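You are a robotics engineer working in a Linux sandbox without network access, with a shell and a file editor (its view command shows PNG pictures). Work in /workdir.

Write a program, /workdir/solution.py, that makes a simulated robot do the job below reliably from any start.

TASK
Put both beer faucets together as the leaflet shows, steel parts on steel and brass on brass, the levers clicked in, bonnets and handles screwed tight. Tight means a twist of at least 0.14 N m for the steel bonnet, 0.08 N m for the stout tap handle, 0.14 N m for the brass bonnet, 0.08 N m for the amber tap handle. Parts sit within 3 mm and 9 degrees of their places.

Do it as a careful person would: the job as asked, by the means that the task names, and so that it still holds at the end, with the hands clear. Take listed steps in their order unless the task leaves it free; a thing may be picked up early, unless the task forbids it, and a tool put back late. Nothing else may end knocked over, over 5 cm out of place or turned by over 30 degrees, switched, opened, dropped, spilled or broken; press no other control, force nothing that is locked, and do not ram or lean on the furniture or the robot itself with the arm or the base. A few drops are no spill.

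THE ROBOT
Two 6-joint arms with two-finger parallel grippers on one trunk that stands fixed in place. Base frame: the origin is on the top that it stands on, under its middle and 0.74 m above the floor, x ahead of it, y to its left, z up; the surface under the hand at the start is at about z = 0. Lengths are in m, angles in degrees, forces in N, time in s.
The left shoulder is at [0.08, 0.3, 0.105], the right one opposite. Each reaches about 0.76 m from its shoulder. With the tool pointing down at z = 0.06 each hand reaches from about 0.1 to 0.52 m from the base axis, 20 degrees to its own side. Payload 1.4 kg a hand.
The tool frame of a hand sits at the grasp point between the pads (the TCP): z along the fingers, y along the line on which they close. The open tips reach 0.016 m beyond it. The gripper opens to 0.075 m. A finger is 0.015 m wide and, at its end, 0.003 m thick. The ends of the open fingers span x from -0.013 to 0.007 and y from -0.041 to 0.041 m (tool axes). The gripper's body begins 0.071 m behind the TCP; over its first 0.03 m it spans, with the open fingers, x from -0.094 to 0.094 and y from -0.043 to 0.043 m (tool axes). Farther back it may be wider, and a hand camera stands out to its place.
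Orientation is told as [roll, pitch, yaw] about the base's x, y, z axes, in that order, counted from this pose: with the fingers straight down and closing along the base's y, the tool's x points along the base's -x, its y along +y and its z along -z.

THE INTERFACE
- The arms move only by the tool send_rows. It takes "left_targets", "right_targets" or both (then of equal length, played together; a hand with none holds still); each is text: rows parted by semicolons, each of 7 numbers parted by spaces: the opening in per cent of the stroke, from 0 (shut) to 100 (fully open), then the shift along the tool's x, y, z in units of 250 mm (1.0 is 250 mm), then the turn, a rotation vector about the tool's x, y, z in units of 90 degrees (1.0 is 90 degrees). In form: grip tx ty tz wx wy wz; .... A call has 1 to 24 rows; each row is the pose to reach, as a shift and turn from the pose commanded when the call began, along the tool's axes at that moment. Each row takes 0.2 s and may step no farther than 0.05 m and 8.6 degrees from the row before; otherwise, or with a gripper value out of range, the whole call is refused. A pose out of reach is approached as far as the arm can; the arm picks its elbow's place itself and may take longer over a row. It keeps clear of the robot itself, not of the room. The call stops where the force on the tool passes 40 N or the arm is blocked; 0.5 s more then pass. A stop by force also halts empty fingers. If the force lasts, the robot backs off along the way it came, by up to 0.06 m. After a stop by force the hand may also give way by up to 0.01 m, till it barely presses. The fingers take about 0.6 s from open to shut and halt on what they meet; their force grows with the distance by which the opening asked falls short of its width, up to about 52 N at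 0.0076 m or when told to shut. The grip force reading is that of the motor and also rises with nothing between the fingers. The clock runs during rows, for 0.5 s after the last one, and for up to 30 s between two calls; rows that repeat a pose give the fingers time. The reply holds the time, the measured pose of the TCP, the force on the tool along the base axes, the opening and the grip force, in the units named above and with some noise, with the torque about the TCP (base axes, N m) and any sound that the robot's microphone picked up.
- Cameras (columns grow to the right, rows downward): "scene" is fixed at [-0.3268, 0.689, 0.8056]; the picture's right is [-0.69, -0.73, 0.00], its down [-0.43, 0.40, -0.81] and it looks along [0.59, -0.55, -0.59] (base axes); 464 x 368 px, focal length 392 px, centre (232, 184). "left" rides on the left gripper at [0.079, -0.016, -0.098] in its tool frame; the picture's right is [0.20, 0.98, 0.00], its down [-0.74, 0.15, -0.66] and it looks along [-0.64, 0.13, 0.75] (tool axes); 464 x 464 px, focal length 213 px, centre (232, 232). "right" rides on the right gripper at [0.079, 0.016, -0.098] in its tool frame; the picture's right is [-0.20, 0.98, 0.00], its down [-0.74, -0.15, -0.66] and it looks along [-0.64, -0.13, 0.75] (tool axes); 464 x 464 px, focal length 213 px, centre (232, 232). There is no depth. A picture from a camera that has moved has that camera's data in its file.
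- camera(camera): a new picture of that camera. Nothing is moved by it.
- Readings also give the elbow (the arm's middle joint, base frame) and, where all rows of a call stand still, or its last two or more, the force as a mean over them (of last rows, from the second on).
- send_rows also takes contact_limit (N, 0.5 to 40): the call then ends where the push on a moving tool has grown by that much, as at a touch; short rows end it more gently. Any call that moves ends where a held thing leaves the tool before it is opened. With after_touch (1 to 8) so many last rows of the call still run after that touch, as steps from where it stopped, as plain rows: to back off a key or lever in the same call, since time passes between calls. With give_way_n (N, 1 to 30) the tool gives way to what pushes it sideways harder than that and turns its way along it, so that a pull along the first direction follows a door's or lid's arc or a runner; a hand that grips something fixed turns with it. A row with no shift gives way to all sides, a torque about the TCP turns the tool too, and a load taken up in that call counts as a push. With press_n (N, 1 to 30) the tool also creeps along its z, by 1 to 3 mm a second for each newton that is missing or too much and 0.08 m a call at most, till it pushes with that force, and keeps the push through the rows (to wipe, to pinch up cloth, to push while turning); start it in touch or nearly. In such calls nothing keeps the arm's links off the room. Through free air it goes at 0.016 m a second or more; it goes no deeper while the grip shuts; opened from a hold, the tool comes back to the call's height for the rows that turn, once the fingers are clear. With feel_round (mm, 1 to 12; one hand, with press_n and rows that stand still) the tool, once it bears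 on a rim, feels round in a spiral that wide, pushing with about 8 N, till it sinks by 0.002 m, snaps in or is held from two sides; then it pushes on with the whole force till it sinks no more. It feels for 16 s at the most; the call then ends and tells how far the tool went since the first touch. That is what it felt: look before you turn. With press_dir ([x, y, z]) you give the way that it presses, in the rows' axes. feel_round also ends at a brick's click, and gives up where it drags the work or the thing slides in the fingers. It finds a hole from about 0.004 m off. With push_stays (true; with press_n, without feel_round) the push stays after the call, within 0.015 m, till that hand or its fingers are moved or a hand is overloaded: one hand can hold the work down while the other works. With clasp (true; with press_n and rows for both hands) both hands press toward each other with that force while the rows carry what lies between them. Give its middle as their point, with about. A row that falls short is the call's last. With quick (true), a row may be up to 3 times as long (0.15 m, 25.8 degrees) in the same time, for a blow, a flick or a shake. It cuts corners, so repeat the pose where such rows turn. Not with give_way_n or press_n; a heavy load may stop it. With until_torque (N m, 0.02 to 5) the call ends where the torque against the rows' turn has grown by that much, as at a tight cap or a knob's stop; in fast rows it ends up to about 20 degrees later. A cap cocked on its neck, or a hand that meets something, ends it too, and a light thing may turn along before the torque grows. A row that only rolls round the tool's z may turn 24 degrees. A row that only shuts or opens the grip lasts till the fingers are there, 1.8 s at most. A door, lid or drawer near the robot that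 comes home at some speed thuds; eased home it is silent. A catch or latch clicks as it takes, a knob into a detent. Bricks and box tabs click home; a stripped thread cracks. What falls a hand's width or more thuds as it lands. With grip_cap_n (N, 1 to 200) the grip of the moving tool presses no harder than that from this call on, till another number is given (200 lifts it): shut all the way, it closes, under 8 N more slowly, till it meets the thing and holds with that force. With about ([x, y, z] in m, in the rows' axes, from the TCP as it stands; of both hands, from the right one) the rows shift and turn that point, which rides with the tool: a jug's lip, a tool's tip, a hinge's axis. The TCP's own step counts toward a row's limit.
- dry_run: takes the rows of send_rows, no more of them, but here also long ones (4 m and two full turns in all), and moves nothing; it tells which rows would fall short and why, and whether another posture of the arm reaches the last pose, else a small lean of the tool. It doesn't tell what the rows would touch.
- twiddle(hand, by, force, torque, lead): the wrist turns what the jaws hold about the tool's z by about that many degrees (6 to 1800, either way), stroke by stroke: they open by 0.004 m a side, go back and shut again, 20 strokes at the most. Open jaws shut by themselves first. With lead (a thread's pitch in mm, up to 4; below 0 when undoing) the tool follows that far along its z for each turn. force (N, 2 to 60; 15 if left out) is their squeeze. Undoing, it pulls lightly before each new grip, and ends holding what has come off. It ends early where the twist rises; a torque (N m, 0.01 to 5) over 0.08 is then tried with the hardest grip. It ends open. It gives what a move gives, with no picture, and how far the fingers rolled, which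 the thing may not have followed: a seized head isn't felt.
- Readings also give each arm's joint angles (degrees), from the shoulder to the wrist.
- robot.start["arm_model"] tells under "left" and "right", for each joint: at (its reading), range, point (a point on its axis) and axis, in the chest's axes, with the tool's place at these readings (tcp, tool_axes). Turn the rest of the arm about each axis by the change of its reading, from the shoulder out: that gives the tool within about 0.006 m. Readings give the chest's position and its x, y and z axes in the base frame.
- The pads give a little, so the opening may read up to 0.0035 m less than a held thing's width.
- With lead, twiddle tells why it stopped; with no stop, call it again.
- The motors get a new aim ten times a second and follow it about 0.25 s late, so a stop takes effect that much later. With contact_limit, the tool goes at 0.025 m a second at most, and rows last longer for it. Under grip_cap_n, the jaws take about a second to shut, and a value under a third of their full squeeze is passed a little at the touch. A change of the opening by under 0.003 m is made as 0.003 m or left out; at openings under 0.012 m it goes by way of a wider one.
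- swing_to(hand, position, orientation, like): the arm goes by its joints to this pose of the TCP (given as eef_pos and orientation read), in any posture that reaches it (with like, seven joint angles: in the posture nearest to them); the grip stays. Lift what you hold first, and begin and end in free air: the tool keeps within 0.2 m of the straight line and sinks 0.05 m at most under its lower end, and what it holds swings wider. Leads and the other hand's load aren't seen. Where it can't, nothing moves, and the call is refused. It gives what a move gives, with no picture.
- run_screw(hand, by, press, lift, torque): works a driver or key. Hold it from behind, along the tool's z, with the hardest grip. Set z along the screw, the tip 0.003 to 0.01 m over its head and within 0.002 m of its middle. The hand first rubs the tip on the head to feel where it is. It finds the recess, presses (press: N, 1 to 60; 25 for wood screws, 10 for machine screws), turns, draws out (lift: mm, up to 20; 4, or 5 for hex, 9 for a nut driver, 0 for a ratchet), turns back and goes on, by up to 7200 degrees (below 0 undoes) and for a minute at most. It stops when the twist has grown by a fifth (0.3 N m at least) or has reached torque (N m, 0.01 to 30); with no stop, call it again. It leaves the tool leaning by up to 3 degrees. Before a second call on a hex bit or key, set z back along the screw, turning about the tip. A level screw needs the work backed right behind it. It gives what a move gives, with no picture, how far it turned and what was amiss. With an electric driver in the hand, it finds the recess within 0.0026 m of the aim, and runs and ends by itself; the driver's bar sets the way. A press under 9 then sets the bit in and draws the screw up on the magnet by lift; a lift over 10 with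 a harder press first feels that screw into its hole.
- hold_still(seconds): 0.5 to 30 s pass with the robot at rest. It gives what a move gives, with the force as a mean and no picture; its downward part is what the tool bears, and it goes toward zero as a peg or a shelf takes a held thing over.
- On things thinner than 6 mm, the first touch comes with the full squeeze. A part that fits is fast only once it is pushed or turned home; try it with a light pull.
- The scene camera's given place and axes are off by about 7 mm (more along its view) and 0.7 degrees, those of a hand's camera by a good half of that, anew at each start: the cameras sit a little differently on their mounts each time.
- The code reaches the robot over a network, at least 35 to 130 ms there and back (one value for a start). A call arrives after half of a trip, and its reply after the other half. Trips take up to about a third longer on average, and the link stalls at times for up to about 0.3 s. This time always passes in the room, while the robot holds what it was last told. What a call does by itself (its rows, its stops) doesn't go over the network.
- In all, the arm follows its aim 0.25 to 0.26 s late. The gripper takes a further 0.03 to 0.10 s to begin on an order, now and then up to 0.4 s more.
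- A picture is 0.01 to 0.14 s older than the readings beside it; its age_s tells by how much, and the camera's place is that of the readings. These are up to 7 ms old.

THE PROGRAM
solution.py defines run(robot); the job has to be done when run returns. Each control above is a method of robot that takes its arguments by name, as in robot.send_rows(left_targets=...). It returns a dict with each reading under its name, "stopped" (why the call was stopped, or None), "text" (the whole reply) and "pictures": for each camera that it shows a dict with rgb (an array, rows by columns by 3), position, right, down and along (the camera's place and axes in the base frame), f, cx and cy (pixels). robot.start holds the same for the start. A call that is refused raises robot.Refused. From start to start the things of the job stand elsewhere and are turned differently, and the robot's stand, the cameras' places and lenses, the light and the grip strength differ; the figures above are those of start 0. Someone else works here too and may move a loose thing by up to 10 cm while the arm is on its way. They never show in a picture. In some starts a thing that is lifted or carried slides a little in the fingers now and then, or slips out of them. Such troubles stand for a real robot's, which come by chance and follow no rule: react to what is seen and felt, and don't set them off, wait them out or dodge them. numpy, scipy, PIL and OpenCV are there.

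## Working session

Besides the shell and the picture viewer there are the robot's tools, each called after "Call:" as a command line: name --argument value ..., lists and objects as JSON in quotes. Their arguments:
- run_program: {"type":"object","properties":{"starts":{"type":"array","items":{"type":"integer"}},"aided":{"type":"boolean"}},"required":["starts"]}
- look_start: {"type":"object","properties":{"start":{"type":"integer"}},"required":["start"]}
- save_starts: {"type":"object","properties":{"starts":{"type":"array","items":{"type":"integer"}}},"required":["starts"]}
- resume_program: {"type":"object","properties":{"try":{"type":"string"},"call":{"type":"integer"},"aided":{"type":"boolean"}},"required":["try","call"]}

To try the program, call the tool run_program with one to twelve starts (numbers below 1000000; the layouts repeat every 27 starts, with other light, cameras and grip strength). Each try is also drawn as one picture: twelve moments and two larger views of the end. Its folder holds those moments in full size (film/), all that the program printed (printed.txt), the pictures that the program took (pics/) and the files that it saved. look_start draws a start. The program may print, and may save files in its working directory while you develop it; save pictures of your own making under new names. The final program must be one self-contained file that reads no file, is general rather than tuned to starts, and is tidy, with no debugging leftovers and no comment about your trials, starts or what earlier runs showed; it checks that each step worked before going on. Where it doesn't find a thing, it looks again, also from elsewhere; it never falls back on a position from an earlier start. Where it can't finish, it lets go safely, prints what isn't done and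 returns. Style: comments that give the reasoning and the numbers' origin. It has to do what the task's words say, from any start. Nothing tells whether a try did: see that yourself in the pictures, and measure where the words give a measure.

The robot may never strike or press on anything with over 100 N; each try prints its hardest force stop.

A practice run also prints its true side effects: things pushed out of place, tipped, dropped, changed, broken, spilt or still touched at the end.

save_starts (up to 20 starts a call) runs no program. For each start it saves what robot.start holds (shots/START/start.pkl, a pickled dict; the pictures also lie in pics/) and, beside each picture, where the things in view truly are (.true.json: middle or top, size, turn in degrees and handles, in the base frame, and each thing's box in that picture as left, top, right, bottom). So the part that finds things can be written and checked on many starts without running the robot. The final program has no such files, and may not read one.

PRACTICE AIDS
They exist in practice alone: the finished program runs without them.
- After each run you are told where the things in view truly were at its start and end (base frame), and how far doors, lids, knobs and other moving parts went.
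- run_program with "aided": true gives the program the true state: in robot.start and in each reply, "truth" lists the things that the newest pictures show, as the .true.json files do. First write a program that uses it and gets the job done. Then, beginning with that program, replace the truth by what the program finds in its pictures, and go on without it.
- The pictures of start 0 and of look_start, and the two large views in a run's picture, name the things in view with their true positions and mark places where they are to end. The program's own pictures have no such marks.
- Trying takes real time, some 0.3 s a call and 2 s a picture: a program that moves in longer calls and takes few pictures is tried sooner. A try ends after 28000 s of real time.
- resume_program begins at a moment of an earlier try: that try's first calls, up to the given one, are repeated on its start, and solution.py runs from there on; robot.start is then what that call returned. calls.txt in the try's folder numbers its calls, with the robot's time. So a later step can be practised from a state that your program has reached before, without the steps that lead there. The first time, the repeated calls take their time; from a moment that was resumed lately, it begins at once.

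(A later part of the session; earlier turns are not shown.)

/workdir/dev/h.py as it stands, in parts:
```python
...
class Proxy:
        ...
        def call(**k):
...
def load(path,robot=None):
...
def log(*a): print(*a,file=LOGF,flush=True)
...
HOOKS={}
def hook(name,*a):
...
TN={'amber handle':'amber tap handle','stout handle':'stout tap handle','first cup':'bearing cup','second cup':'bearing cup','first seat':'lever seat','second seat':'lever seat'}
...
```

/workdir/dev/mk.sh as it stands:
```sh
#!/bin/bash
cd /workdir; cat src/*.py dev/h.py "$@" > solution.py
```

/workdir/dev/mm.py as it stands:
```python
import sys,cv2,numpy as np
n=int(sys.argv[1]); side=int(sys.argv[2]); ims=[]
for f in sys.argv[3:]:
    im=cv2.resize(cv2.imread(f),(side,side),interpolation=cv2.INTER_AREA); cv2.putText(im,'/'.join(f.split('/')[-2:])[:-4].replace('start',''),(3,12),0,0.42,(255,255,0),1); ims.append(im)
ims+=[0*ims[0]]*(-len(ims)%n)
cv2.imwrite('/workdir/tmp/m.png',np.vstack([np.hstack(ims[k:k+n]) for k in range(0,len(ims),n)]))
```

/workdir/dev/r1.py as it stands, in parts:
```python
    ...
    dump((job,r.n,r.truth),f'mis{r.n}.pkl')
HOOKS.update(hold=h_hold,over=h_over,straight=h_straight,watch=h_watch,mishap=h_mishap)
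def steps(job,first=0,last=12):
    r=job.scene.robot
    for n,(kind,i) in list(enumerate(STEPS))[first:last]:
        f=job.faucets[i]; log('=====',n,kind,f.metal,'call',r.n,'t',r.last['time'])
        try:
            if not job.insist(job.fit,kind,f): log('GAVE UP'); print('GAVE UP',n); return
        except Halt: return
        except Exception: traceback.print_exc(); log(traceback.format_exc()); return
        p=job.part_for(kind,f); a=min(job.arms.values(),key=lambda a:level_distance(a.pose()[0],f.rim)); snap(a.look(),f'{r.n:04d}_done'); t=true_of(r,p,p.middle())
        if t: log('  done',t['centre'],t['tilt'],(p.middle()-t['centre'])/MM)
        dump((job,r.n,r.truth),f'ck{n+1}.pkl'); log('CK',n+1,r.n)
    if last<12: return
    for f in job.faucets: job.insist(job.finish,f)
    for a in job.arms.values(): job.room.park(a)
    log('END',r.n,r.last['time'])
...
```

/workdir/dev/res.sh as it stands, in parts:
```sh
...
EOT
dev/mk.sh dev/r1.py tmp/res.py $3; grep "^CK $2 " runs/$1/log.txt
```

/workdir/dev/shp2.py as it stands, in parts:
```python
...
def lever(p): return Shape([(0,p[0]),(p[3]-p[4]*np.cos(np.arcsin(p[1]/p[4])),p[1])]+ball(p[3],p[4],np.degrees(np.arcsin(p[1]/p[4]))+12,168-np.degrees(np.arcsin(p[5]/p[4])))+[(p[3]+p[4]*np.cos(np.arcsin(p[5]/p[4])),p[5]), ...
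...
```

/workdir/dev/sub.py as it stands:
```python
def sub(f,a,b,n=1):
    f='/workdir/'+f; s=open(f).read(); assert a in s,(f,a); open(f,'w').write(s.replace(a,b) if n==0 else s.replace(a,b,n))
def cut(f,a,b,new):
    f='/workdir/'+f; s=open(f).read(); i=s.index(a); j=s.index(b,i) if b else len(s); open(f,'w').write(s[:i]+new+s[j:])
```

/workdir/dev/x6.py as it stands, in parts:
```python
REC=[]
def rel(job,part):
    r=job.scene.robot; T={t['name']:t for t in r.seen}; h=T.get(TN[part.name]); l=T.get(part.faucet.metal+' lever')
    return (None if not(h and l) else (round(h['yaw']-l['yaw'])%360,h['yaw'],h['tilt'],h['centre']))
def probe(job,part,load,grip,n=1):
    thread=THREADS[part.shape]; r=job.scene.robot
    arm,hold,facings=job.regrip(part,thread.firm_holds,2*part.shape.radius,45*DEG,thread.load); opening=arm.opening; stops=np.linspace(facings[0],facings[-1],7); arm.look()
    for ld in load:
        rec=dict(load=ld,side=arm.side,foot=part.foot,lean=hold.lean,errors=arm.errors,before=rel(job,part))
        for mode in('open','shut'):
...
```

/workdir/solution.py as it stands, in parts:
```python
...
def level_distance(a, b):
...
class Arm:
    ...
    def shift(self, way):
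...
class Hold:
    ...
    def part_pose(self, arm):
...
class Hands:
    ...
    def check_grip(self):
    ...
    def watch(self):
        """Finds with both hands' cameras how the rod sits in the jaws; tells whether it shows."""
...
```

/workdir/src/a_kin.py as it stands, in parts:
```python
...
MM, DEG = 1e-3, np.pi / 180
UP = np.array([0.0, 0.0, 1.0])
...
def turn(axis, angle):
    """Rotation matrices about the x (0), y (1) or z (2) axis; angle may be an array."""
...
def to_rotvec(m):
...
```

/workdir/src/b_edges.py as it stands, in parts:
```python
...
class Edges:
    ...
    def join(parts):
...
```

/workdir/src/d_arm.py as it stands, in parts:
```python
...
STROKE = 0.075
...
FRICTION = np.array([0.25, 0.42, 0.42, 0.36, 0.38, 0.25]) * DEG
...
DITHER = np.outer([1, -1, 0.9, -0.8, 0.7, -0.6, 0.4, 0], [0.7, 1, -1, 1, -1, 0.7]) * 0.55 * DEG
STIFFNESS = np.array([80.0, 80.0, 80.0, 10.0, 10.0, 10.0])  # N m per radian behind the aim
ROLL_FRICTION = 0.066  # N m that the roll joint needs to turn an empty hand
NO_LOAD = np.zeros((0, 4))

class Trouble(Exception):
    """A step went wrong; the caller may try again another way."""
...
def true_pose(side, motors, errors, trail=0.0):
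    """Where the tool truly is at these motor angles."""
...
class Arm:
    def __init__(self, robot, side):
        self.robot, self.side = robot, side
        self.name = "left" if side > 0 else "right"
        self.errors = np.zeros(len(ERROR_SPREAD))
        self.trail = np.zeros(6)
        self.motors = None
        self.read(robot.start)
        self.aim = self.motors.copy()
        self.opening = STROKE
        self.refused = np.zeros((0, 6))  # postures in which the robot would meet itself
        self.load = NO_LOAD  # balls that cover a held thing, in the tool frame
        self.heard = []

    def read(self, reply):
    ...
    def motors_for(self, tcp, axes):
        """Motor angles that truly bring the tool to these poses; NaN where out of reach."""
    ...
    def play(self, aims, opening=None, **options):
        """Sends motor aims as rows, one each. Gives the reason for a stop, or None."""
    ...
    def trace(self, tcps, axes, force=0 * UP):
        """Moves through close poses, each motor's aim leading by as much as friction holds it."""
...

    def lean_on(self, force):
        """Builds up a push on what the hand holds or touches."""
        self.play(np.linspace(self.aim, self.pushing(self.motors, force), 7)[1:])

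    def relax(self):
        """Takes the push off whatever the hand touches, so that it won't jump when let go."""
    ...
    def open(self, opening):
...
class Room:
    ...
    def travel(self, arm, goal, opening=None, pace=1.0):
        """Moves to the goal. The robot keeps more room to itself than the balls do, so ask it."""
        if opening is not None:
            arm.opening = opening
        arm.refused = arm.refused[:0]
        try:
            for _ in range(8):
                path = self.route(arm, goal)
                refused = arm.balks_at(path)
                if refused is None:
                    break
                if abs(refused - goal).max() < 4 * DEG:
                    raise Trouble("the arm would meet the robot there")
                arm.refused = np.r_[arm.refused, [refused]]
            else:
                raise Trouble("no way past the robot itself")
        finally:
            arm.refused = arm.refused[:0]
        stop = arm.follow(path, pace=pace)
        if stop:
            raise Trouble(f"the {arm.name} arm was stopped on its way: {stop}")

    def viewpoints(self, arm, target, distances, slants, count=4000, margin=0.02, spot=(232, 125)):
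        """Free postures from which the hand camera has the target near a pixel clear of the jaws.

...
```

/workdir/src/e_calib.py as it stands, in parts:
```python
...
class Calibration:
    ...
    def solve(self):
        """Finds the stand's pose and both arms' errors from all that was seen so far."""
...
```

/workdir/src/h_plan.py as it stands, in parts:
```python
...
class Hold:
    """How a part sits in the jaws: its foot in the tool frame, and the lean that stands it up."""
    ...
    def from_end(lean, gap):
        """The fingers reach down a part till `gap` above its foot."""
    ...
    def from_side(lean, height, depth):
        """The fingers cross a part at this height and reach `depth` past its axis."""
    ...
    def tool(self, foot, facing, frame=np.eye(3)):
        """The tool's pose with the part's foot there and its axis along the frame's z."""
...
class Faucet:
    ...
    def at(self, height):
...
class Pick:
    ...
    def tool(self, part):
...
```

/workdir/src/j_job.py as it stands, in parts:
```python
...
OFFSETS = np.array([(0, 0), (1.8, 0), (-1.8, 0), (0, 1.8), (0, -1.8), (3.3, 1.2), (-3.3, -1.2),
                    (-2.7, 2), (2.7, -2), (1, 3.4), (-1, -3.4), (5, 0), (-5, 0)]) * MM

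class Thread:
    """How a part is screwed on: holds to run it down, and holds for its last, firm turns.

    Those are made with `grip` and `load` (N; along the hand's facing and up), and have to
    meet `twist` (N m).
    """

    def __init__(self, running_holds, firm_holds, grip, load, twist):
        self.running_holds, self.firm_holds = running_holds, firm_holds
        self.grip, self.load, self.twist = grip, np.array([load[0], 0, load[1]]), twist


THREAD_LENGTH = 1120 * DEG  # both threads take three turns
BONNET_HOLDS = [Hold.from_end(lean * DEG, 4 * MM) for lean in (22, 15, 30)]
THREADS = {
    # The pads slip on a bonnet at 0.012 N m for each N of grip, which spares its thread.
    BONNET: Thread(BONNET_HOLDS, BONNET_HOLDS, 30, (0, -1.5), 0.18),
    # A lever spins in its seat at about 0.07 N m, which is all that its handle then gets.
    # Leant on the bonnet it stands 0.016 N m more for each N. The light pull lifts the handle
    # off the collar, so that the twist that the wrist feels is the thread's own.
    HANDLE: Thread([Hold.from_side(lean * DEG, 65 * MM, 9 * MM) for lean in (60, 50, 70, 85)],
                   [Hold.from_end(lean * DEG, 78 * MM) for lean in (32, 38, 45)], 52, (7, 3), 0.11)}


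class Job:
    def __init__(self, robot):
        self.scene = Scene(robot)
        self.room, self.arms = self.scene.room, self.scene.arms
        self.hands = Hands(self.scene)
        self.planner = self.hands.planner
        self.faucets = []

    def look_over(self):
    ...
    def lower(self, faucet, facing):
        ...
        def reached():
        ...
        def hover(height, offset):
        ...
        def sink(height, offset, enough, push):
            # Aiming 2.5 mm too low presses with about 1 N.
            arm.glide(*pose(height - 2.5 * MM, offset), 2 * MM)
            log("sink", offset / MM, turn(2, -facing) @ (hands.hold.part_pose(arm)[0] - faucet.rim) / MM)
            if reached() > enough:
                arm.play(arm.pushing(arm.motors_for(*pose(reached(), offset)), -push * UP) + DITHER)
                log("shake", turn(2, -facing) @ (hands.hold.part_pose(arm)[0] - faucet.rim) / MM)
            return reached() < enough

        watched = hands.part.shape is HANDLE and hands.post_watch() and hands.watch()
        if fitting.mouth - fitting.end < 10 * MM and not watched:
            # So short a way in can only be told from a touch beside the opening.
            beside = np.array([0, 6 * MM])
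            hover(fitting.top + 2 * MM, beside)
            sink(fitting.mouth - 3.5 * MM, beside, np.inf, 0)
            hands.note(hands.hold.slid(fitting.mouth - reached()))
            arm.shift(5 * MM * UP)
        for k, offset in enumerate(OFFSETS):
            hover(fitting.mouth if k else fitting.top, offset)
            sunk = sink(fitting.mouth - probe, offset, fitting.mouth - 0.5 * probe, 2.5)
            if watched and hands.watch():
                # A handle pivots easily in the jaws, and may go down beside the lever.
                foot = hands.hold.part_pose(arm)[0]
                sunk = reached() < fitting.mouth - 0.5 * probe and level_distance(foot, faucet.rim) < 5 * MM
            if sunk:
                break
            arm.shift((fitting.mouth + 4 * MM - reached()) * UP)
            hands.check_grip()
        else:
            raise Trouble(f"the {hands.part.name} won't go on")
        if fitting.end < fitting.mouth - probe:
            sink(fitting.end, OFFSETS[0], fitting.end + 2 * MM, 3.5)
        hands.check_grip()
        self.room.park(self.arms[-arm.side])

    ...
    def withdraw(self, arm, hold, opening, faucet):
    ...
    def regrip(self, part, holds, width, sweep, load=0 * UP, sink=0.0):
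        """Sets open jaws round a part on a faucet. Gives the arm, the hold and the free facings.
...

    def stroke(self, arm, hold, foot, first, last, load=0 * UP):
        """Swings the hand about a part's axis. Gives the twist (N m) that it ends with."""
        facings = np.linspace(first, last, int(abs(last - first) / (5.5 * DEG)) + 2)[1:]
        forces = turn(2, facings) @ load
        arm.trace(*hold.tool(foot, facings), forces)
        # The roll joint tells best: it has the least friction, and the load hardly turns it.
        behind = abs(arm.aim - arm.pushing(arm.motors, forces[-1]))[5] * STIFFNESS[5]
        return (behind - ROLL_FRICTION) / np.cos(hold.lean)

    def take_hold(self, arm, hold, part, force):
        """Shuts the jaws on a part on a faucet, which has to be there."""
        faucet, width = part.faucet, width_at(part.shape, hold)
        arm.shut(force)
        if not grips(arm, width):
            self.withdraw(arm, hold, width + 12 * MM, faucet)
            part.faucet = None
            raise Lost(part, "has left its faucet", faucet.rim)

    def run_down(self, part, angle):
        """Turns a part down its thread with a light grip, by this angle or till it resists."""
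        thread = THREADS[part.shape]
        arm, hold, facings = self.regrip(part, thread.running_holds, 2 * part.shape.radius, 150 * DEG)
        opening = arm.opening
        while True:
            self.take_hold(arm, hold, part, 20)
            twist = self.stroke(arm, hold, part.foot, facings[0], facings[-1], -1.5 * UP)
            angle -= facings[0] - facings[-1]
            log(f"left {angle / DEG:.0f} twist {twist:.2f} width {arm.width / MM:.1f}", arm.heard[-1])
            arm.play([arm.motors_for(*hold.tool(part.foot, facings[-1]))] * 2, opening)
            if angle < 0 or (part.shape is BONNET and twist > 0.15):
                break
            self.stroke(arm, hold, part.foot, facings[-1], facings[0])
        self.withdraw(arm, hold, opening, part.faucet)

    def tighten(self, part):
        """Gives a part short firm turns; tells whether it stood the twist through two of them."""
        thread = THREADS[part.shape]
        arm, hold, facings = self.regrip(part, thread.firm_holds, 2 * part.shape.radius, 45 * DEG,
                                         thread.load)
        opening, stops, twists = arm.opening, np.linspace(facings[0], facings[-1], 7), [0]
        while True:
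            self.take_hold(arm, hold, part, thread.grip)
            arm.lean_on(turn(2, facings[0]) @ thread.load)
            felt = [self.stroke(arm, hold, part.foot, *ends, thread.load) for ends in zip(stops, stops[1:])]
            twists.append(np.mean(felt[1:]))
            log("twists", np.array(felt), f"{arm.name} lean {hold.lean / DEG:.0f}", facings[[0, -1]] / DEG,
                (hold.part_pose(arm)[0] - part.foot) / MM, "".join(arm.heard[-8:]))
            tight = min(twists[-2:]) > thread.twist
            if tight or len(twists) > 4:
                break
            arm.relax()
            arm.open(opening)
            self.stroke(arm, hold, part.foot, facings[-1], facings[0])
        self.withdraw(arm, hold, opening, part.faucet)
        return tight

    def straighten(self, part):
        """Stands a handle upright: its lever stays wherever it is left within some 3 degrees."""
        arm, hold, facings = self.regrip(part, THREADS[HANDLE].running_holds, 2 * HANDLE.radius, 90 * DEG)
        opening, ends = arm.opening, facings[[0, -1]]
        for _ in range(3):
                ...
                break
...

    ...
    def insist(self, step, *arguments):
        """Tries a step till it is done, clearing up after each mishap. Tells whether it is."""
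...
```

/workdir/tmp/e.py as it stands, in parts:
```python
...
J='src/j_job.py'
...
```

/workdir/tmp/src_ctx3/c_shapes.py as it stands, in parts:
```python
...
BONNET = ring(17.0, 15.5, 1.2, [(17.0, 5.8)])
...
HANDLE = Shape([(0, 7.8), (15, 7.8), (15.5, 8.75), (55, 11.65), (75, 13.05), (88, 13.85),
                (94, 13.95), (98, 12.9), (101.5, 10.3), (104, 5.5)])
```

```bash
cd /workdir; cut -c1-260 runs/060_start5/log.txt | grep -vE "^refit|^watch|true"
```

```text
['bearing cup', 'steel collar', 'brass collar', 'steel lever', 'steel bonnet', 'stout tap handle', 'brass lever', 'brass bonnet', 'amber tap handle', 'drying board', 'drying board', 'leaflet', 'faucet parts card']
===== 10 handle steel call 1138 t 1858.1
stout handle left lean 64 merit 0.79 
hold [-0.75 -0.    0.46] [0.38]
sink [0. 0.] [-1.31  0.35 26.62]
sink [0. 0.] [-0.08  0.58 28.81]
left 180 twist -0.12 width 25.9 
left 60 twist 0.07 width 25.0 
left -60 twist -0.10 width 25.9 
probe (0, 0) (173, 46.0, 0, [0.185, 0.06, 0.209]) (129, 1.0, 0, [0.185, 0.061, 0.209]) [166, 158, 152, 144, 137, 129]
probe (7, 3) (129, 1.0, 0, [0.185, 0.061, 0.209]) (83, -44.0, 0, [0.185, 0.06, 0.209]) [122, 115, 107, 99, 91, 83]
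left 780 twist -0.07 width 26.1 
left 660 twist 0.03 width 25.4 
left 540 twist -0.05 width 25.8 
left 420 twist -0.09 width 26.1 
left 300 twist 0.14 width 25.6 
left 180 twist -0.10 width 25.6 
left 60 twist -0.11 width 24.8 
left -60 twist -0.01 width 26.2 
probe (0, 0) (252, 89.0, 1, [0.184, 0.061, 0.206]) (252, 44.0, 1, [0.184, 0.062, 0.206]) [252, 251, 252, 252, 252, 252]
probe (0, 3) (252, 44.0, 1, [0.184, 0.062, 0.206]) (251, 0.0, 1, [0.185, 0.062, 0.207]) [252, 252, 252, 252, 251, 251]
probe (4, 3) (251, 0.0, 1, [0.185, 0.062, 0.207]) (243, -45.0, 2, [0.186, 0.063, 0.207]) [248, 244, 244, 244, 243, 243]
probe (7, 3) (243, -45.0, 2, [0.186, 0.063, 0.207]) (234, -89.0, 1, [0.185, 0.061, 0.207]) [240, 236, 236, 236, 236, 234]
probe (7, 3) (234, -89.0, 1, [0.185, 0.061, 0.207]) (233, -135.0, 1, [0.185, 0.061, 0.207]) [234, 234, 234, 234, 234, 234]
probe (10, 3) (233, -135.0, 1, [0.185, 0.061, 0.207]) (232, -175.0, 1, [0.186, 0.061, 0.207]) [233, 232, 231, 231, 232, 232]
probe (0, 0) (232, -175.0, 1, [0.186, 0.061, 0.207]) (232, 140.0, 1, [0.185, 0.062, 0.206]) [232, 232, 232, 232, 232, 232]
  done [0.185, 0.062, 0.206] 1 [ 4.22 -3.6   0.2 ]
CK 11 1436
===== 11 handle brass call 1436 t 2355.7
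amber handle right lean 64 merit 0.23 
felt 0.3 seen 2.6
hold [ 2.15  0.   -0.12] [0.62]
sink [0. 0.] [ 0.58  0.97 29.35]
sink [0. 0.] [ 2.48  0.99 27.72]
left 195 twist -0.06 width 25.0 
left 90 twist -0.08 width 24.6 
left -15 twist -0.13 width 25.0 
probe (0, 0) (80, -144.0, 1, [0.185, -0.059, 0.209]) (37, 172.0, 1, [0.184, -0.059, 0.209]) [73, 67, 59, 52, 44, 37]
probe (7, 3) (37, 172.0, 1, [0.184, -0.059, 0.209]) (350, 125.0, 1, [0.185, -0.059, 0.209]) [30, 22, 13, 6, 358, 350]
left 795 twist -0.01 width 25.4 
left 690 twist -0.13 width 26.2 
left 585 twist -0.11 width 25.3 
left 480 twist -0.01 width 25.6 
left 375 twist -0.07 width 25.3 
left 270 twist -0.02 width 25.0 
left 165 twist -0.08 width 25.9 
left 60 twist -0.11 width 26.7 
left -45 twist 0.15 width 25.6 
probe (0, 0) (114, -97.0, 1, [0.184, -0.058, 0.206]) (113, -142.0, 1, [0.185, -0.058, 0.206]) [113, 114, 113, 114, 114, 114]
probe (0, 3) (113, -142.0, 1, [0.185, -0.058, 0.206]) (112, 174.0, 1, [0.185, -0.058, 0.207]) [114, 114, 114, 112, 112, 112]
probe (4, 3) (112, 174.0, 1, [0.185, -0.058, 0.207]) (106, 130.0, 1, [0.186, -0.058, 0.207]) [110, 107, 106, 106, 106, 106]
probe (7, 3) (106, 130.0, 1, [0.186, -0.058, 0.207]) (101, 85.0, 1, [0.186, -0.058, 0.207]) [104, 102, 101, 102, 101, 101]
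probe (7, 3) (101, 85.0, 1, [0.186, -0.058, 0.207]) (101, 41.0, 1, [0.186, -0.059, 0.207]) [101, 101, 100, 101, 100, 101]
probe (10, 3) (101, 41.0, 1, [0.186, -0.059, 0.207]) (94, 4.0, 0, [0.185, -0.06, 0.207]) [100, 94, 94, 93, 94, 93]
probe (0, 0) (94, 4.0, 0, [0.185, -0.06, 0.207]) (94, -41.0, 1, [0.184, -0.059, 0.206]) [93, 93, 94, 93, 94, 94]
  done [0.184, -0.059, 0.206] 1 [ 3.94 -2.6   0.2 ]
CK 12 1753
END 1755 2887.7
```

```bash
cd /workdir; cat > tmp/a.py <<'EOF'
exec(open('/workdir/dev/lib.py').read())
R=pickle.load(open('runs/060_start5/rec.pkl','rb'))
def est(rec,s,sig_h=0.08,below=-0.011,noise=(0.25,0.35,0.35,0.03,0.03,0.02)):
    aim,q,q0,*_=s; facing=s[5]; side=rec['side']
    lag=aim-q-FRICTION*np.clip((q-q0)/(0.15*DEG),-1,1); tau=lag*STIFFNESS
    T,A=true_pose(side,q+1e-6*np.eye(7,6,-1),rec['errors']); P=rec['foot']-23.3*MM*UP+below*UP
    local=(P-T[0])@A[0]; v=(T[1:]+A[1:]@local-P)/1e-6; w=to_rotvec(A[1:]@A[0].T)/1e-6
    Fr=turn(2,facing); J=np.c_[v@Fr,w@Fr]/np.array(noise)[:,None]
    sp=np.array([20,20,20,sig_h,1,1]); return np.linalg.solve(J.T@J+np.diag(sp**-2.),J.T@(tau/noise))
for sig in(0.03,0.1,0.3):
  print('sig',sig)
  for rec in R:
    o,s=[np.array([est(rec,x,sig) for x in rec[m]]) for m in('open','shut')]; d=s-o
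    print(rec['side'],rec['load'],'open T %.3f sd %.3f'%(-o[1:,5].mean(),o[1:,5].std()),'shut',-s[:,5],'diff %.3f'%-d[1:,5].mean(),'F,M',d[1:].mean(0)[:5],(rec['before'][0]-rec['after'][0])%360)
EOF
python3 tmp/a.py
```

```text
sig 0.03
-1 (0, 0) open T 0.021 sd 0.029 shut [ 0.04  0.04  0.   -0.02  0.    0.01] diff -0.013 F,M [ 0.17 -0.1   0.24  0.    0.13] 44
-1 (7, 3) open T -0.023 sd 0.032 shut [ 0.02  0.08  0.    0.   -0.04  0.03] diff 0.038 F,M [ 4.35 -0.12  3.92 -0.    0.43] 46
-1 (0, 0) open T -0.005 sd 0.027 shut [ 0.05  0.08  0.08 -0.01  0.06  0.04] diff 0.056 F,M [ 1.33 -0.12  1.39  0.    0.63] 0
-1 (0, 3) open T 0.000 sd 0.028 shut [ 0.1   0.1  -0.02  0.02  0.07  0.09] diff 0.053 F,M [ 1.02 -0.05  3.49  0.    0.47] 1
-1 (4, 3) open T -0.003 sd 0.034 shut [0.13 0.03 0.09 0.09 0.1  0.12] diff 0.089 F,M [ 2.91 -0.01  4.13  0.    0.46] 8
-1 (7, 3) open T -0.053 sd 0.022 shut [0.16 0.13 0.09 0.06 0.17 0.13] diff 0.170 F,M [ 4.99  0.02  3.35 -0.    0.48] 9
-1 (7, 3) open T -0.037 sd 0.008 shut [0.22 0.09 0.12 0.06 0.09 0.15] diff 0.139 F,M [ 3.33  0.12  2.    0.   -0.18] 1
-1 (10, 3) open T -0.017 sd 0.037 shut [0.19 0.24 0.24 0.11 0.08 0.16] diff 0.181 F,M [ 7.42  0.03  3.99 -0.    0.78] 1
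-1 (0, 0) open T -0.016 sd 0.023 shut [0.07 0.1  0.05 0.02 0.01 0.02] diff 0.055 F,M [-0.76 -0.19 -0.6  -0.   -0.29] 0
-1 (0, 0) open T -0.044 sd 0.034 shut [-0.   -0.08 -0.12 -0.02 -0.11 -0.06] diff -0.035 F,M [ 0.16 -0.04  0.05  0.    0.05] 43
-1 (7, 3) open T -0.033 sd 0.039 shut [ 0.06 -0.02 -0.06 -0.01 -0.13 -0.13] diff -0.037 F,M [ 3.56 -0.12  3.72  0.    0.09] 47
-1 (0, 0) open T -0.057 sd 0.040 shut [ 0.09  0.02  0.03  0.02 -0.03 -0.04] diff 0.058 F,M [-0.61  0.02 -0.15 -0.   -0.21] 1
-1 (0, 3) open T -0.071 sd 0.040 shut [ 0.18  0.04  0.06 -0.04 -0.01 -0.09] diff 0.064 F,M [-0.94  0.15  0.32 -0.   -0.68] 1
-1 (4, 3) open T -0.082 sd 0.048 shut [ 0.17  0.05  0.03  0.02 -0.04  0.01] diff 0.094 F,M [ 1.04 -0.    3.37 -0.   -0.22] 6
-1 (7, 3) open T -0.057 sd 0.067 shut [0.17 0.12 0.1  0.03 0.08 0.07] diff 0.135 F,M [ 3.4   0.    3.83 -0.    0.07] 5
-1 (7, 3) open T -0.060 sd 0.037 shut [0.22 0.06 0.04 0.03 0.02 0.06] diff 0.104 F,M [3.61 0.09 3.33 0.   0.02] 0
-1 (10, 3) open T -0.042 sd 0.047 shut [0.29 0.09 0.14 0.08 0.11 0.11] diff 0.149 F,M [5.49 0.49 4.67 0.   0.34] 7
-1 (0, 0) open T -0.068 sd 0.018 shut [ 0.04  0.07  0.05  0.07  0.   -0.01] diff 0.103 F,M [-0.41 -0.02  0.61 -0.   -0.  ] 0
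sig 0.1
-1 (0, 0) open T 0.017 sd 0.037 shut [ 0.04  0.05 -0.   -0.04 -0.01  0.  ] diff -0.017 F,M [ 0.15 -0.14  0.22  0.01  0.12] 44
-1 (7, 3) open T -0.036 sd 0.043 shut [ 0.03  0.08 -0.01 -0.01 -0.06  0.03] diff 0.041 F,M [ 4.39 -0.09  3.98 -0.01  0.45] 46
-1 (0, 0) open T -0.012 sd 0.030 shut [ 0.04  0.08  0.08 -0.02  0.05  0.02] diff 0.053 F,M [ 1.28 -0.15  1.33  0.01  0.61] 0
-1 (0, 3) open T -0.005 sd 0.035 shut [ 0.11  0.11 -0.03  0.01  0.06  0.08] diff 0.049 F,M [ 1.   -0.1   3.47  0.02  0.46] 1
-1 (4, 3) open T -0.011 sd 0.036 shut [0.14 0.02 0.08 0.08 0.08 0.11] diff 0.085 F,M [ 2.86 -0.06  4.06  0.02  0.44] 8
-1 (7, 3) open T -0.065 sd 0.028 shut [0.17 0.14 0.08 0.04 0.17 0.13] diff 0.174 F,M [ 5.01  0.05  3.38 -0.01  0.49] 9
-1 (7, 3) open T -0.050 sd 0.007 shut [0.22 0.08 0.11 0.05 0.07 0.14] diff 0.139 F,M [ 3.32  0.1   1.99  0.   -0.18] 1
-1 (10, 3) open T -0.028 sd 0.041 shut [0.19 0.24 0.24 0.09 0.07 0.15] diff 0.183 F,M [ 7.38  0.06  3.94 -0.01  0.76] 1
-1 (0, 0) open T -0.027 sd 0.026 shut [ 0.08  0.1   0.05  0.   -0.    0.01] diff 0.059 F,M [-0.76 -0.13 -0.6  -0.02 -0.29] 0
-1 (0, 0) open T -0.060 sd 0.038 shut [-0.01 -0.1  -0.15 -0.04 -0.14 -0.08] diff -0.044 F,M [ 0.15 -0.15  0.03  0.04  0.04] 43
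-1 (7, 3) open T -0.045 sd 0.043 shut [ 0.06 -0.03 -0.07 -0.02 -0.16 -0.16] diff -0.044 F,M [ 3.54 -0.2   3.67  0.03  0.08] 47
-1 (0, 0) open T -0.076 sd 0.044 shut [ 0.08  0.01  0.01  0.01 -0.05 -0.06] diff 0.060 F,M [-0.61  0.05 -0.15 -0.01 -0.21] 1
-1 (0, 3) open T -0.093 sd 0.046 shut [ 0.18  0.03  0.05 -0.06 -0.04 -0.12] diff 0.065 F,M [-0.94  0.17  0.28 -0.01 -0.69] 1
-1 (4, 3) open T -0.106 sd 0.056 shut [ 0.17  0.03  0.01 -0.   -0.07 -0.01] diff 0.097 F,M [ 1.04  0.01  3.37 -0.01 -0.22] 6
-1 (7, 3) open T -0.079 sd 0.078 shut [0.16 0.11 0.08 0.   0.06 0.04] diff 0.139 F,M [ 3.4   0.04  3.86 -0.01  0.08] 5
-1 (7, 3) open T -0.082 sd 0.044 shut [ 0.21  0.04  0.03  0.02 -0.01  0.04] diff 0.105 F,M [3.61 0.08 3.35 0.   0.02] 0
-1 (10, 3) open T -0.061 sd 0.055 shut [0.29 0.07 0.12 0.06 0.09 0.09] diff 0.148 F,M [5.49 0.46 4.68 0.01 0.35] 7
-1 (0, 0) open T -0.091 sd 0.023 shut [ 0.03  0.06  0.04  0.06 -0.02 -0.03] diff 0.112 F,M [-0.41  0.08  0.63 -0.03  0.  ] 0
sig 0.3
-1 (0, 0) open T -0.003 sd 0.070 shut [ 0.08  0.07 -0.02 -0.11 -0.05 -0.07] diff -0.030 F,M [ 0.09 -0.29  0.14  0.06  0.09] 44
-1 (7, 3) open T -0.098 sd 0.095 shut [ 0.05  0.09 -0.07 -0.06 -0.12 -0.01] diff 0.064 F,M [ 4.57  0.08  4.28 -0.07  0.56] 46
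-1 (0, 0) open T -0.038 sd 0.039 shut [ 0.03  0.06  0.07 -0.08 -0.01 -0.07] diff 0.032 F,M [ 1.03 -0.36  0.98  0.09  0.48] 0
-1 (0, 3) open T -0.032 sd 0.070 shut [ 0.15  0.13 -0.08 -0.04  0.01  0.01] diff 0.037 F,M [ 0.94 -0.28  3.37  0.07  0.42] 1
-1 (4, 3) open T -0.040 sd 0.043 shut [0.18 0.   0.05 0.02 0.02 0.03] diff 0.064 F,M [ 2.6  -0.32  3.71  0.11  0.31] 8
-1 (7, 3) open T -0.120 sd 0.061 shut [ 0.18  0.15  0.03 -0.03  0.14  0.09] diff 0.195 F,M [ 5.15  0.27  3.59 -0.09  0.56] 9
-1 (7, 3) open T -0.103 sd 0.017 shut [ 0.24  0.04  0.09 -0.02 -0.02  0.1 ] diff 0.141 F,M [ 3.28  0.08  1.96  0.01 -0.2 ] 1
-1 (10, 3) open T -0.073 sd 0.058 shut [ 0.22  0.24  0.24  0.01 -0.02  0.09] diff 0.186 F,M [ 7.2   0.14  3.71 -0.03  0.67] 1
-1 (0, 0) open T -0.078 sd 0.056 shut [ 0.1   0.13  0.05 -0.05 -0.06 -0.09] diff 0.075 F,M [-0.74  0.11 -0.57 -0.1  -0.28] 0
-1 (0, 0) open T -0.150 sd 0.066 shut [-0.05 -0.21 -0.29 -0.15 -0.31 -0.26] diff -0.094 F,M [ 0.14 -0.74 -0.07  0.21  0.02] 43
-1 (7, 3) open T -0.110 sd 0.063 shut [ 0.04 -0.08 -0.14 -0.08 -0.33 -0.32] diff -0.081 F,M [ 3.47 -0.67  3.39  0.17  0.02] 47
-1 (0, 0) open T -0.181 sd 0.068 shut [ 0.02 -0.08 -0.05 -0.06 -0.18 -0.19] diff 0.068 F,M [-0.62  0.17 -0.19 -0.04 -0.22] 1
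-1 (0, 3) open T -0.212 sd 0.080 shut [ 0.23 -0.02 -0.01 -0.17 -0.18 -0.33] diff 0.067 F,M [-0.98  0.26  0.05 -0.02 -0.74] 1
-1 (4, 3) open T -0.241 sd 0.107 shut [ 0.16 -0.03 -0.07 -0.12 -0.24 -0.16] diff 0.116 F,M [ 1.03  0.15  3.4  -0.05 -0.22] 6
-1 (7, 3) open T -0.202 sd 0.141 shut [ 0.13  0.05  0.02 -0.13 -0.03 -0.08] diff 0.166 F,M [ 3.43  0.26  4.08 -0.08  0.13] 5
-1 (7, 3) open T -0.200 sd 0.087 shut [ 0.21 -0.06 -0.05 -0.08 -0.15 -0.11] diff 0.110 F,M [3.62 0.06 3.43 0.01 0.04] 0
-1 (10, 3) open T -0.169 sd 0.108 shut [ 0.31 -0.03  0.05 -0.05 -0.05 -0.04] diff 0.144 F,M [5.49 0.31 4.75 0.05 0.36] 7
-1 (0, 0) open T -0.220 sd 0.051 shut [-0.03 -0.   -0.01 -0.   -0.13 -0.17] diff 0.158 F,M [-0.38  0.62  0.78 -0.19  0.04] 0
```

```bash
cd /workdir; cat > tmp/e.py <<'EOF'
import sys; sys.path.insert(0,'/workdir/dev')
from sub import *
D='src/d_arm.py'
sub(D,'''ROLL_FRICTION = 0.066  # N m that the roll joint needs to turn an empty hand
''','''TORQUE_NOISE = np.array([0.25, 0.35, 0.35, 0.03, 0.03, 0.02])  # N m, from sticking and slipping
''')
sub(D,'''        self.opening = STROKE
''','''        self.adrift = False  # whether the robot's own aim may differ from that one
        self.opening = STROKE
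''')
sub(D,'''                self.aim = self.motors.copy()
                return reply''','''                self.aim, self.adrift = self.motors.copy(), bool(fell_short)
                return reply''')
sub(D,'''    def lean_on(self''','''    def find_aim(self):
        """Lets the free arm come to rest on the robot's aim, which a move that fell short left unknown."""
        rests, self.adrift = [], False
        for swing in (DITHER, -DITHER):
            self.play(self.aim + swing)
            rests.append(self.motors)
        self.aim = np.mean(rests, 0)

    def twist(self, pivot, facing):
        """The hand's clockwise twist (N m) about the upright through a pivot, friction included.

        The joints' torques are split into forces through the pivot, a moment that tips the hand
        toward its facing, and the twist. Nothing tips it much sideways.
        """
        tcps, axes = true_pose(self.side, self.motors + 1e-6 * np.eye(7, 6, -1), self.errors)
        shifts = tcps[1:] + axes[1:] @ ((pivot - tcps[0]) @ axes[0]) - pivot
        spins = to_rotvec(axes[1:] @ axes[0].T) @ turn(2, facing)
        slopes = np.c_[shifts, spins] / 1e-6 / TORQUE_NOISE[:, None]
        torques = STIFFNESS * (self.aim - self.motors) / TORQUE_NOISE
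        spread = np.array([20, 20, 20, 0.03, 1, 1])
        return -np.linalg.solve(slopes.T @ slopes + np.diag(spread**-2), slopes.T @ torques)[5]

    def lean_on(self''')
sub(D,'''            raise Trouble(f"the {arm.name} arm was stopped on its way: {stop}")
''','''            raise Trouble(f"the {arm.name} arm was stopped on its way: {stop}")
        if arm.adrift:
            arm.find_aim()
''')
J='src/j_job.py'
cut(J,'class Thread:','class Job:','''class Thread:
    """How a part is screwed on: holds to run it down, and holds for its last, firm turns.

    Those are made with `grip` and `load` (N; along the hand's facing and up), and have to
    meet `twist` (N m). The faucet takes the load at `pivot` above its rim.
    """

    def __init__(self, running_holds, firm_holds, grip, load, twist, pivot):
        self.running_holds, self.firm_holds, self.grip = running_holds, firm_holds, grip
        self.load, self.twist, self.pivot = np.array([load[0], 0, load[1]]), twist, pivot


THREAD_LENGTH = 1120 * DEG  # both threads take three turns
BONNET_HOLDS = [Hold.from_end(lean * DEG, 4 * MM) for lean in (22, 15, 30)]
THREADS = {
    # The pads slip on a bonnet at 0.012 N m for each N of grip, which spares its thread.
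    BONNET: Thread(BONNET_HOLDS, BONNET_HOLDS, 30, (0, -1.5), 0.19, 0),
    # A lever spins in its seat at about 0.06 N m, which is all that its handle then gets.
    # Leant on the bonnet it stands 0.016 N m more for each N; of the side load asked, half
    # goes into the give of hand and lever. The light pull lifts the handle off the collar, so
    # that the twist that the wrist feels is the thread's own.
    HANDLE: Thread([Hold.from_side(lean * DEG, 65 * MM, 9 * MM) for lean in (60, 50, 70, 85)],
                   [Hold.from_end(lean * DEG, 78 * MM) for lean in (32, 38, 45)],
                   52, (9, 3), 0.1, -11 * MM)}


''')
cut(J,'    def stroke(self','    def take_hold','''    def stroke(self, arm, hold, foot, first, last, load=0 * UP):
        """Swings the hand about a part's axis, from one facing to another."""
        facings = np.linspace(first, last, int(abs(last - first) / (5.5 * DEG)) + 2)[1:]
        arm.trace(*hold.tool(foot, facings), turn(2, facings) @ load)

''')
cut(J,'    def run_down(self','    def straighten','''    def run_down(self, part, angle):
        """Turns a part down its thread by this angle, with a grip so light that it slips at the end."""
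        thread = THREADS[part.shape]
        arm, hold, facings = self.regrip(part, thread.running_holds, 2 * part.shape.radius, 150 * DEG)
        opening = arm.opening
        while True:
            self.take_hold(arm, hold, part, 20)
            self.stroke(arm, hold, part.foot, facings[0], facings[-1], -1.5 * UP)
            angle -= facings[0] - facings[-1]
            log(f"left {angle / DEG:.0f} width {arm.width / MM:.1f}", arm.heard[-1])
            arm.play([arm.motors_for(*hold.tool(part.foot, facings[-1]))] * 2, opening)
            if angle < 0:
                break
            self.stroke(arm, hold, part.foot, facings[-1], facings[0])
        self.withdraw(arm, hold, opening, part.faucet)

    def tighten(self, part):
        """Gives a part short firm turns; tells whether it stood the twist through two of them."""
        thread = THREADS[part.shape]
        arm, hold, facings = self.regrip(part, thread.firm_holds, 2 * part.shape.radius, 45 * DEG,
                                         thread.load)
        opening, stops, twists = arm.opening, np.linspace(facings[0], facings[-1], 7), []

        def felt_stroke(load):
            felt = []
            for first, last in zip(stops, stops[1:]):
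                self.stroke(arm, hold, part.foot, first, last, load)
                felt.append(arm.twist(part.faucet.at(thread.pivot), last))
            return np.mean(felt[1:])

        while True:
            # The same stroke with open jaws tells how much of the reading is the joints' friction.
            idle = felt_stroke(0 * UP)
            self.stroke(arm, hold, part.foot, facings[-1], facings[0])
            self.take_hold(arm, hold, part, thread.grip)
            arm.lean_on(turn(2, facings[0]) @ thread.load)
            twists.append(felt_stroke(thread.load) - idle)
            log("twists", np.array(twists), f"idle {idle:.2f} {arm.name} lean {hold.lean / DEG:.0f}", facings[[0, -1]] / DEG, "".join(arm.heard[-8:]))
            hook("twist", self, part)
            tight = np.sum(np.array(twists) > thread.twist) >= 2
            # A thread that has turned so freely twice is far from its end.
            if tight or len(twists) == (4 if max(twists) > 0.7 * thread.twist else 2):
                break
            arm.relax()
            arm.open(opening)
            self.stroke(arm, hold, part.foot, facings[-1], facings[0])
        self.withdraw(arm, hold, opening, part.faucet)
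        return tight

''')
sub('dev/r1.py',"HOOKS.update(","""def rel(job,part):
    r=job.scene.robot; T={t['name']:t for t in r.seen}; h=T.get(TN.get(part.name,part.name)); l=T.get(part.faucet.metal+' lever')
    return h and (l and round(h['yaw']-l['yaw'])%360,h['yaw'],h['tilt'],h['centre'])
def h_twist(job,part): log('   rel',rel(job,part))
_tighten=Job.tighten
def tighten(job,part): h_twist(job,part); return _tighten(job,part)
Job.tighten=tighten
HOOKS.update(twist=h_twist,""")
sub('dev/r1.py',"        try:\n            if not job.insist(job.fit","        if n==max(first,6): r.camera(camera='scene')\n        try:\n            if not job.insist(job.fit")
EOF
python3 tmp/e.py; grep -n -B36 -A14 "MISHAP 358" runs/058_start6/log.txt | cut -c1-160
```

```text
30-===== 1 seat brass call 235 t 380.5
31-second seat right lean 22 merit 0.94 
32-refit second seat [-0.15 -1.21 -0.68] [0.6  0.55]
33-refit second seat [0.17 0.08 0.  ] [0.59 0.54 0.64]
34-felt 0.1 seen 0.9
35-refit second seat [ 0.62 -0.12  0.11] [0.6  0.43 0.65]
36-hold [-0.51  0.   -0.13] [0.4]
37-  true hold [-11.8   -3.43   0.02] tilt 0/1
38-  true over [-5.84 -1.49 -0.31] tilt 1/2
39-sink [0. 6.] [ 0.45  6.24 -0.48]
40-sink [0. 0.] [-0.01 -0.21 -1.43]
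41-shake [-0.28  0.41 -1.5 ]
42-sink [1.8 0. ] [ 1.21 -0.12 -1.1 ]
43-shake [ 0.89  0.16 -1.29]
44-sink [-1.8  0. ] [-0.73 -0.18 -1.36]
45-shake [-1.26  0.03 -1.53]
46-sink [0.  1.8] [-0.14  1.31 -1.14]
47-shake [-0.72  1.94 -1.54]
48-sink [ 0.  -1.8] [ 0.34 -2.16 -0.36]
49-shake [-0.04 -1.76 -0.4 ]
50-sink [3.3 1.2] [ 4.04  0.96 -0.2 ]
51-shake [ 3.6   1.   -0.24]
52-sink [-3.3 -1.2] [-2.54 -1.85 -0.49]
53-shake [-2.76 -1.52 -0.55]
54-sink [-2.7  2. ] [-2.5   2.56 -0.36]
55-shake [-2.77  2.86 -0.6 ]
56-sink [ 2.7 -2. ] [ 2.87 -2.25 -0.23]
57-shake [ 2.56 -1.88 -0.3 ]
58-sink [1.  3.4] [ 1.98  3.03 -0.31]
59-shake [ 1.64  3.39 -0.48]
60-sink [-1.  -3.4] [-0.5  -3.87 -0.56]
61-shake [-0.73 -3.88 -0.61]
62-sink [5. 0.] [ 6.01  0.01 -0.34]
63-shake [ 5.79  0.29 -0.32]
64-sink [-5.  0.] [-4.34 -0.24 -0.27]
65-shake [-4.63  0.02 -0.45]
66:MISHAP 358 the second seat won't go on | lower < place < fit < insist 
67-second seat right lean 22 merit 0.94 
68-refit second seat [-0.66 -1.28  2.46] [0.32 0.4 ]
69-refit second seat [ 0.19 -0.08 -0.21] [0.35 0.38 0.46]
70-felt -0.3 seen 2.2
71-refit second seat [ 0.96  0.82 -0.  ] [0.53 0.17 0.4 ]
72-hold [-1.48  0.   -0.96] [0.22]
73-  true hold [-3.09  1.57  1.1 ] tilt 0/0
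74-  true over [-6.38 -3.21 -0.9 ] tilt 0/1
75-sink [0. 6.] [ 0.61  5.7  -1.29]
76-sink [0. 0.] [ 0.13  0.27 -1.45]
77-shake [-1.36  0.52 -2.65]
78-  done [0.235, 0.01, 0.11] 0 [  -5.27 -122.83    0.  ]
79-CK 2 405
80-===== 2 lever steel call 405 t 646.4
```

```bash
cd /workdir; for d in runs/056* runs/058*; do awk -v d=$d '/^=====/{on=($3=="seat")} on&&/^(sink|shake|felt)|true over/{printf "%s | ",$0} /^CK [12] /{print ""}' $d/log.txt | sed -E 's/ +/ /g' | cut -c1-230; done
```

```text
felt -0.1 seen 1.1 | true over [-2.36 3.68 0.63] tilt 0/0 | sink [0. 6.] [0.71 6.24 0.58] | sink [0. 0.] [ 0.45 0.1 -1.92] | 
felt 0.1 seen 0.7 | true over [-2.33 3.59 -0.07] tilt 0/1 | sink [0. 6.] [-0.19 6.02 -0.12] | sink [0. 0.] [-0.66 -0.61 -2.89] | 
felt -0.9 seen -0.4 | true over [-5.26 1.8 -0.14] tilt 1/1 | sink [0. 6.] [-0.12 6.1 -0.76] | sink [0. 0.] [ 0.5 0.26 -3.07] | 
felt -1.9 seen 0.4 | true over [-6.74 0.7 -0.11] tilt 0/0 | sink [0. 6.] [ 0.83 6.62 -0.46] | sink [0. 0.] [ 1.12 0.18 -1.19] | shake [ 0.43 0.02 -1.75] | 
felt 0.4 seen 1.8 | true over [-2.6 -0.23 -0.07] tilt 1/1 | sink [0. 6.] [ 0.31 6.22 -0.22] | sink [0. 0.] [-0.14 -0.28 -2.57] | 
felt 0.2 seen 0.8 | true over [-3.67 -1.01 1.47] tilt 1/1 | sink [0. 6.] [0.12 5.79 0.87] | sink [0. 0.] [-0.14 -0.49 -2.18] | 
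felt 0.4 seen 2.0 | true over [ 5.77 -9.85 1.12] tilt 0/0 | sink [0. 6.] [0.76 6.14 0.86] | sink [0. 0.] [-0.13 -0.34 -2.22] | 
felt -0.4 seen 1.0 | true over [ 2.03 -10.97 -0.57] tilt 1/1 | sink [0. 6.] [-0.11 6.17 -0.71] | sink [0. 0.] [ 0.51 0.06 -1.87] | 
felt -0.7 seen -1.0 | true over [-5.31 0.25 -0.84] tilt 0/0 | sink [0. 6.] [ 0.25 5.98 -0.08] | sink [0. 0.] [-0.7 -0.07 -2.1 ] | 
felt 0.6 seen 1.2 | true over [-6.36 2.35 0.78] tilt 1/1 | sink [0. 6.] [-0.43 5.49 0.09] | sink [0. 0.] [-0.11 -0.06 -4. ] | 
felt 0.4 seen 1.1 | true over [-3.24 -0.03 -0. ] tilt 0/0 | sink [0. 6.] [1.05 6.07 0.06] | sink [0. 0.] [-0.35 -0.1 -3.07] | 
felt -0.4 seen 1.2 | felt 0.4 seen 0.5 | true over [-2.87 -0.64 1.44] tilt 1/1 | sink [0. 6.] [-0.69 5.6 -0.19] | sink [0. 0.] [-0.03 -0.24 -2.29] | 
felt 0.3 seen 1.2 | true over [ 7.68 -9.69 -0.37] tilt 1/0 | sink [0. 6.] [ 0.34 6.72 -0.06] | sink [0. 0.] [ 0.55 -0.21 -2.25] | 
felt 1.0 seen 2.3 | felt 1.3 seen 2.3 | true over [ 2.62 -9.67 0.52] tilt 0/0 | sink [0. 6.] [ 0.35 6.39 -0.15] | sink [0. 0.] [ 0.63 0.04 -1.9 ] | 
felt 0.5 seen 0.2 | true over [ 4.05 -1.26 1.65] tilt 1/1 | sink [0. 6.] [-0.81 6.15 0.92] | sink [0. 0.] [ 0.45 0.02 -1.55] | shake [-0.07 0.23 -1.77] | 
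felt 0.5 seen 0.9 | true over [ 2.33 -1.14 -0.22] tilt 0/0 | sink [0. 6.] [ 0.06 5.89 -0.06] | sink [0. 0.] [ 0.15 -0.44 -2.49] | 
felt -0.8 seen 1.3 | true over [-1.74 -0.97 -1.61] tilt 1/1 | sink [0. 6.] [ 0.36 6.13 -1.68] | sink [0. 0.] [-0.28 0.28 -0.11] | shake [-0.79 0.36 -0.36] | sink [1.8 0. ] [ 2.13 0.41 -3.2 ] | 
felt 0.1 seen 0.9 | true over [-5.84 -1.49 -0.31] tilt 1/2 | sink [0. 6.] [ 0.45 6.24 -0.48] | sink [0. 0.] [-0.01 -0.21 -1.43] | shake [-0.28 0.41 -1.5 ] | sink [1.8 0. ] [ 1.21 -0.12 -1.1 ] | shake [ 0.89 0.16 -1.29] | sink [-1.
felt 0.4 seen 1.3 | true over [-3.41 0.68 -0.46] tilt 1/1 | sink [0. 6.] [-0.6 6.2 -0.25] | sink [0. 0.] [ 0.14 -0.24 -2.36] | 
felt 0.5 seen 2.5 | true over [-1.56 0.7 0. ] tilt 0/1 | sink [0. 6.] [0.43 5.7 0.31] | sink [0. 0.] [-0.15 -0.1 -2.78] | 
```

```bash
cd /workdir; ls runs/058_start6 | grep -E "over|hold" | head -8; python3 dev/mm.py 4 400 $(ls runs/058_start6/*_over.png | head -3) $(ls runs/058_start6/*_hold.png | sed -n 2p)
```

```text
0206_hold.pkl
0206_hold.png
0211_over.pkl
0211_over.png
0255_hold.pkl
0255_hold.png
0260_over.pkl
0260_over.png
```

View /workdir/tmp/m.png

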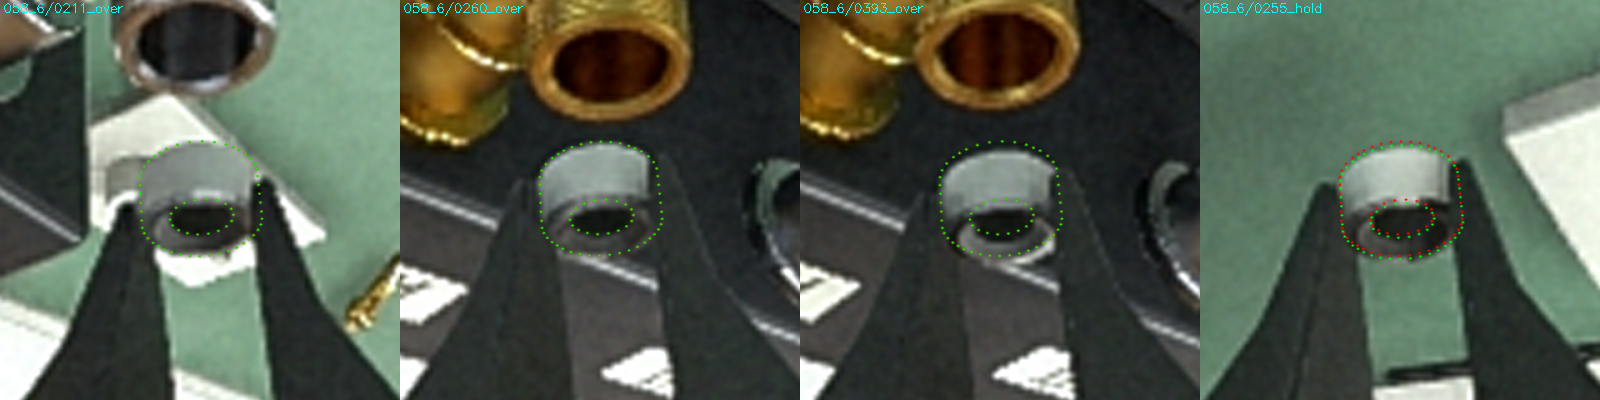

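```bash
cd /workdir; cat > tmp/e.py <<'EOF'
import sys; sys.path.insert(0,'/workdir/dev')
from sub import *
J='src/j_job.py'
cut(J,'        for k, offset in enumerate(OFFSETS):','        if fitting.end < fitting.mouth - probe','''        depths, enough = [], 0.5 * probe
        for k in range(len(OFFSETS) + 1):
            if k == len(OFFSETS):
                # A ring that stands out little from the fingertips can't sink far: go by the contrast.
                enough = max(max(depths) - 0.3 * MM, np.median(depths) + 0.7 * MM, 0.3 * probe)
            offset = OFFSETS[k if k < len(OFFSETS) else np.argmax(depths)]
            hover(fitting.mouth if k else fitting.top, offset)
            sink(fitting.mouth - probe, offset, fitting.mouth - enough, 2.5)
            # A handle pivots easily in the jaws, and may go down beside the lever.
            beside = (watched and hands.watch()
                      and level_distance(hands.hold.part_pose(arm)[0], faucet.rim) > 5 * MM)
            depths.append(0 if beside else fitting.mouth - reached())
            if depths[-1] > enough:
                break
            arm.shift((fitting.mouth + 4 * MM - reached()) * UP)
            hands.check_grip()
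        else:
            raise Trouble(f"the {hands.part.name} won't go on")
''')
sub(J,'''            return reached() < enough

''','''
''')
EOF
python3 tmp/e.py; dev/mk.sh dev/r1.py; python3 -c "exec(open('solution.py').read())"
```

```text
(no output)
```

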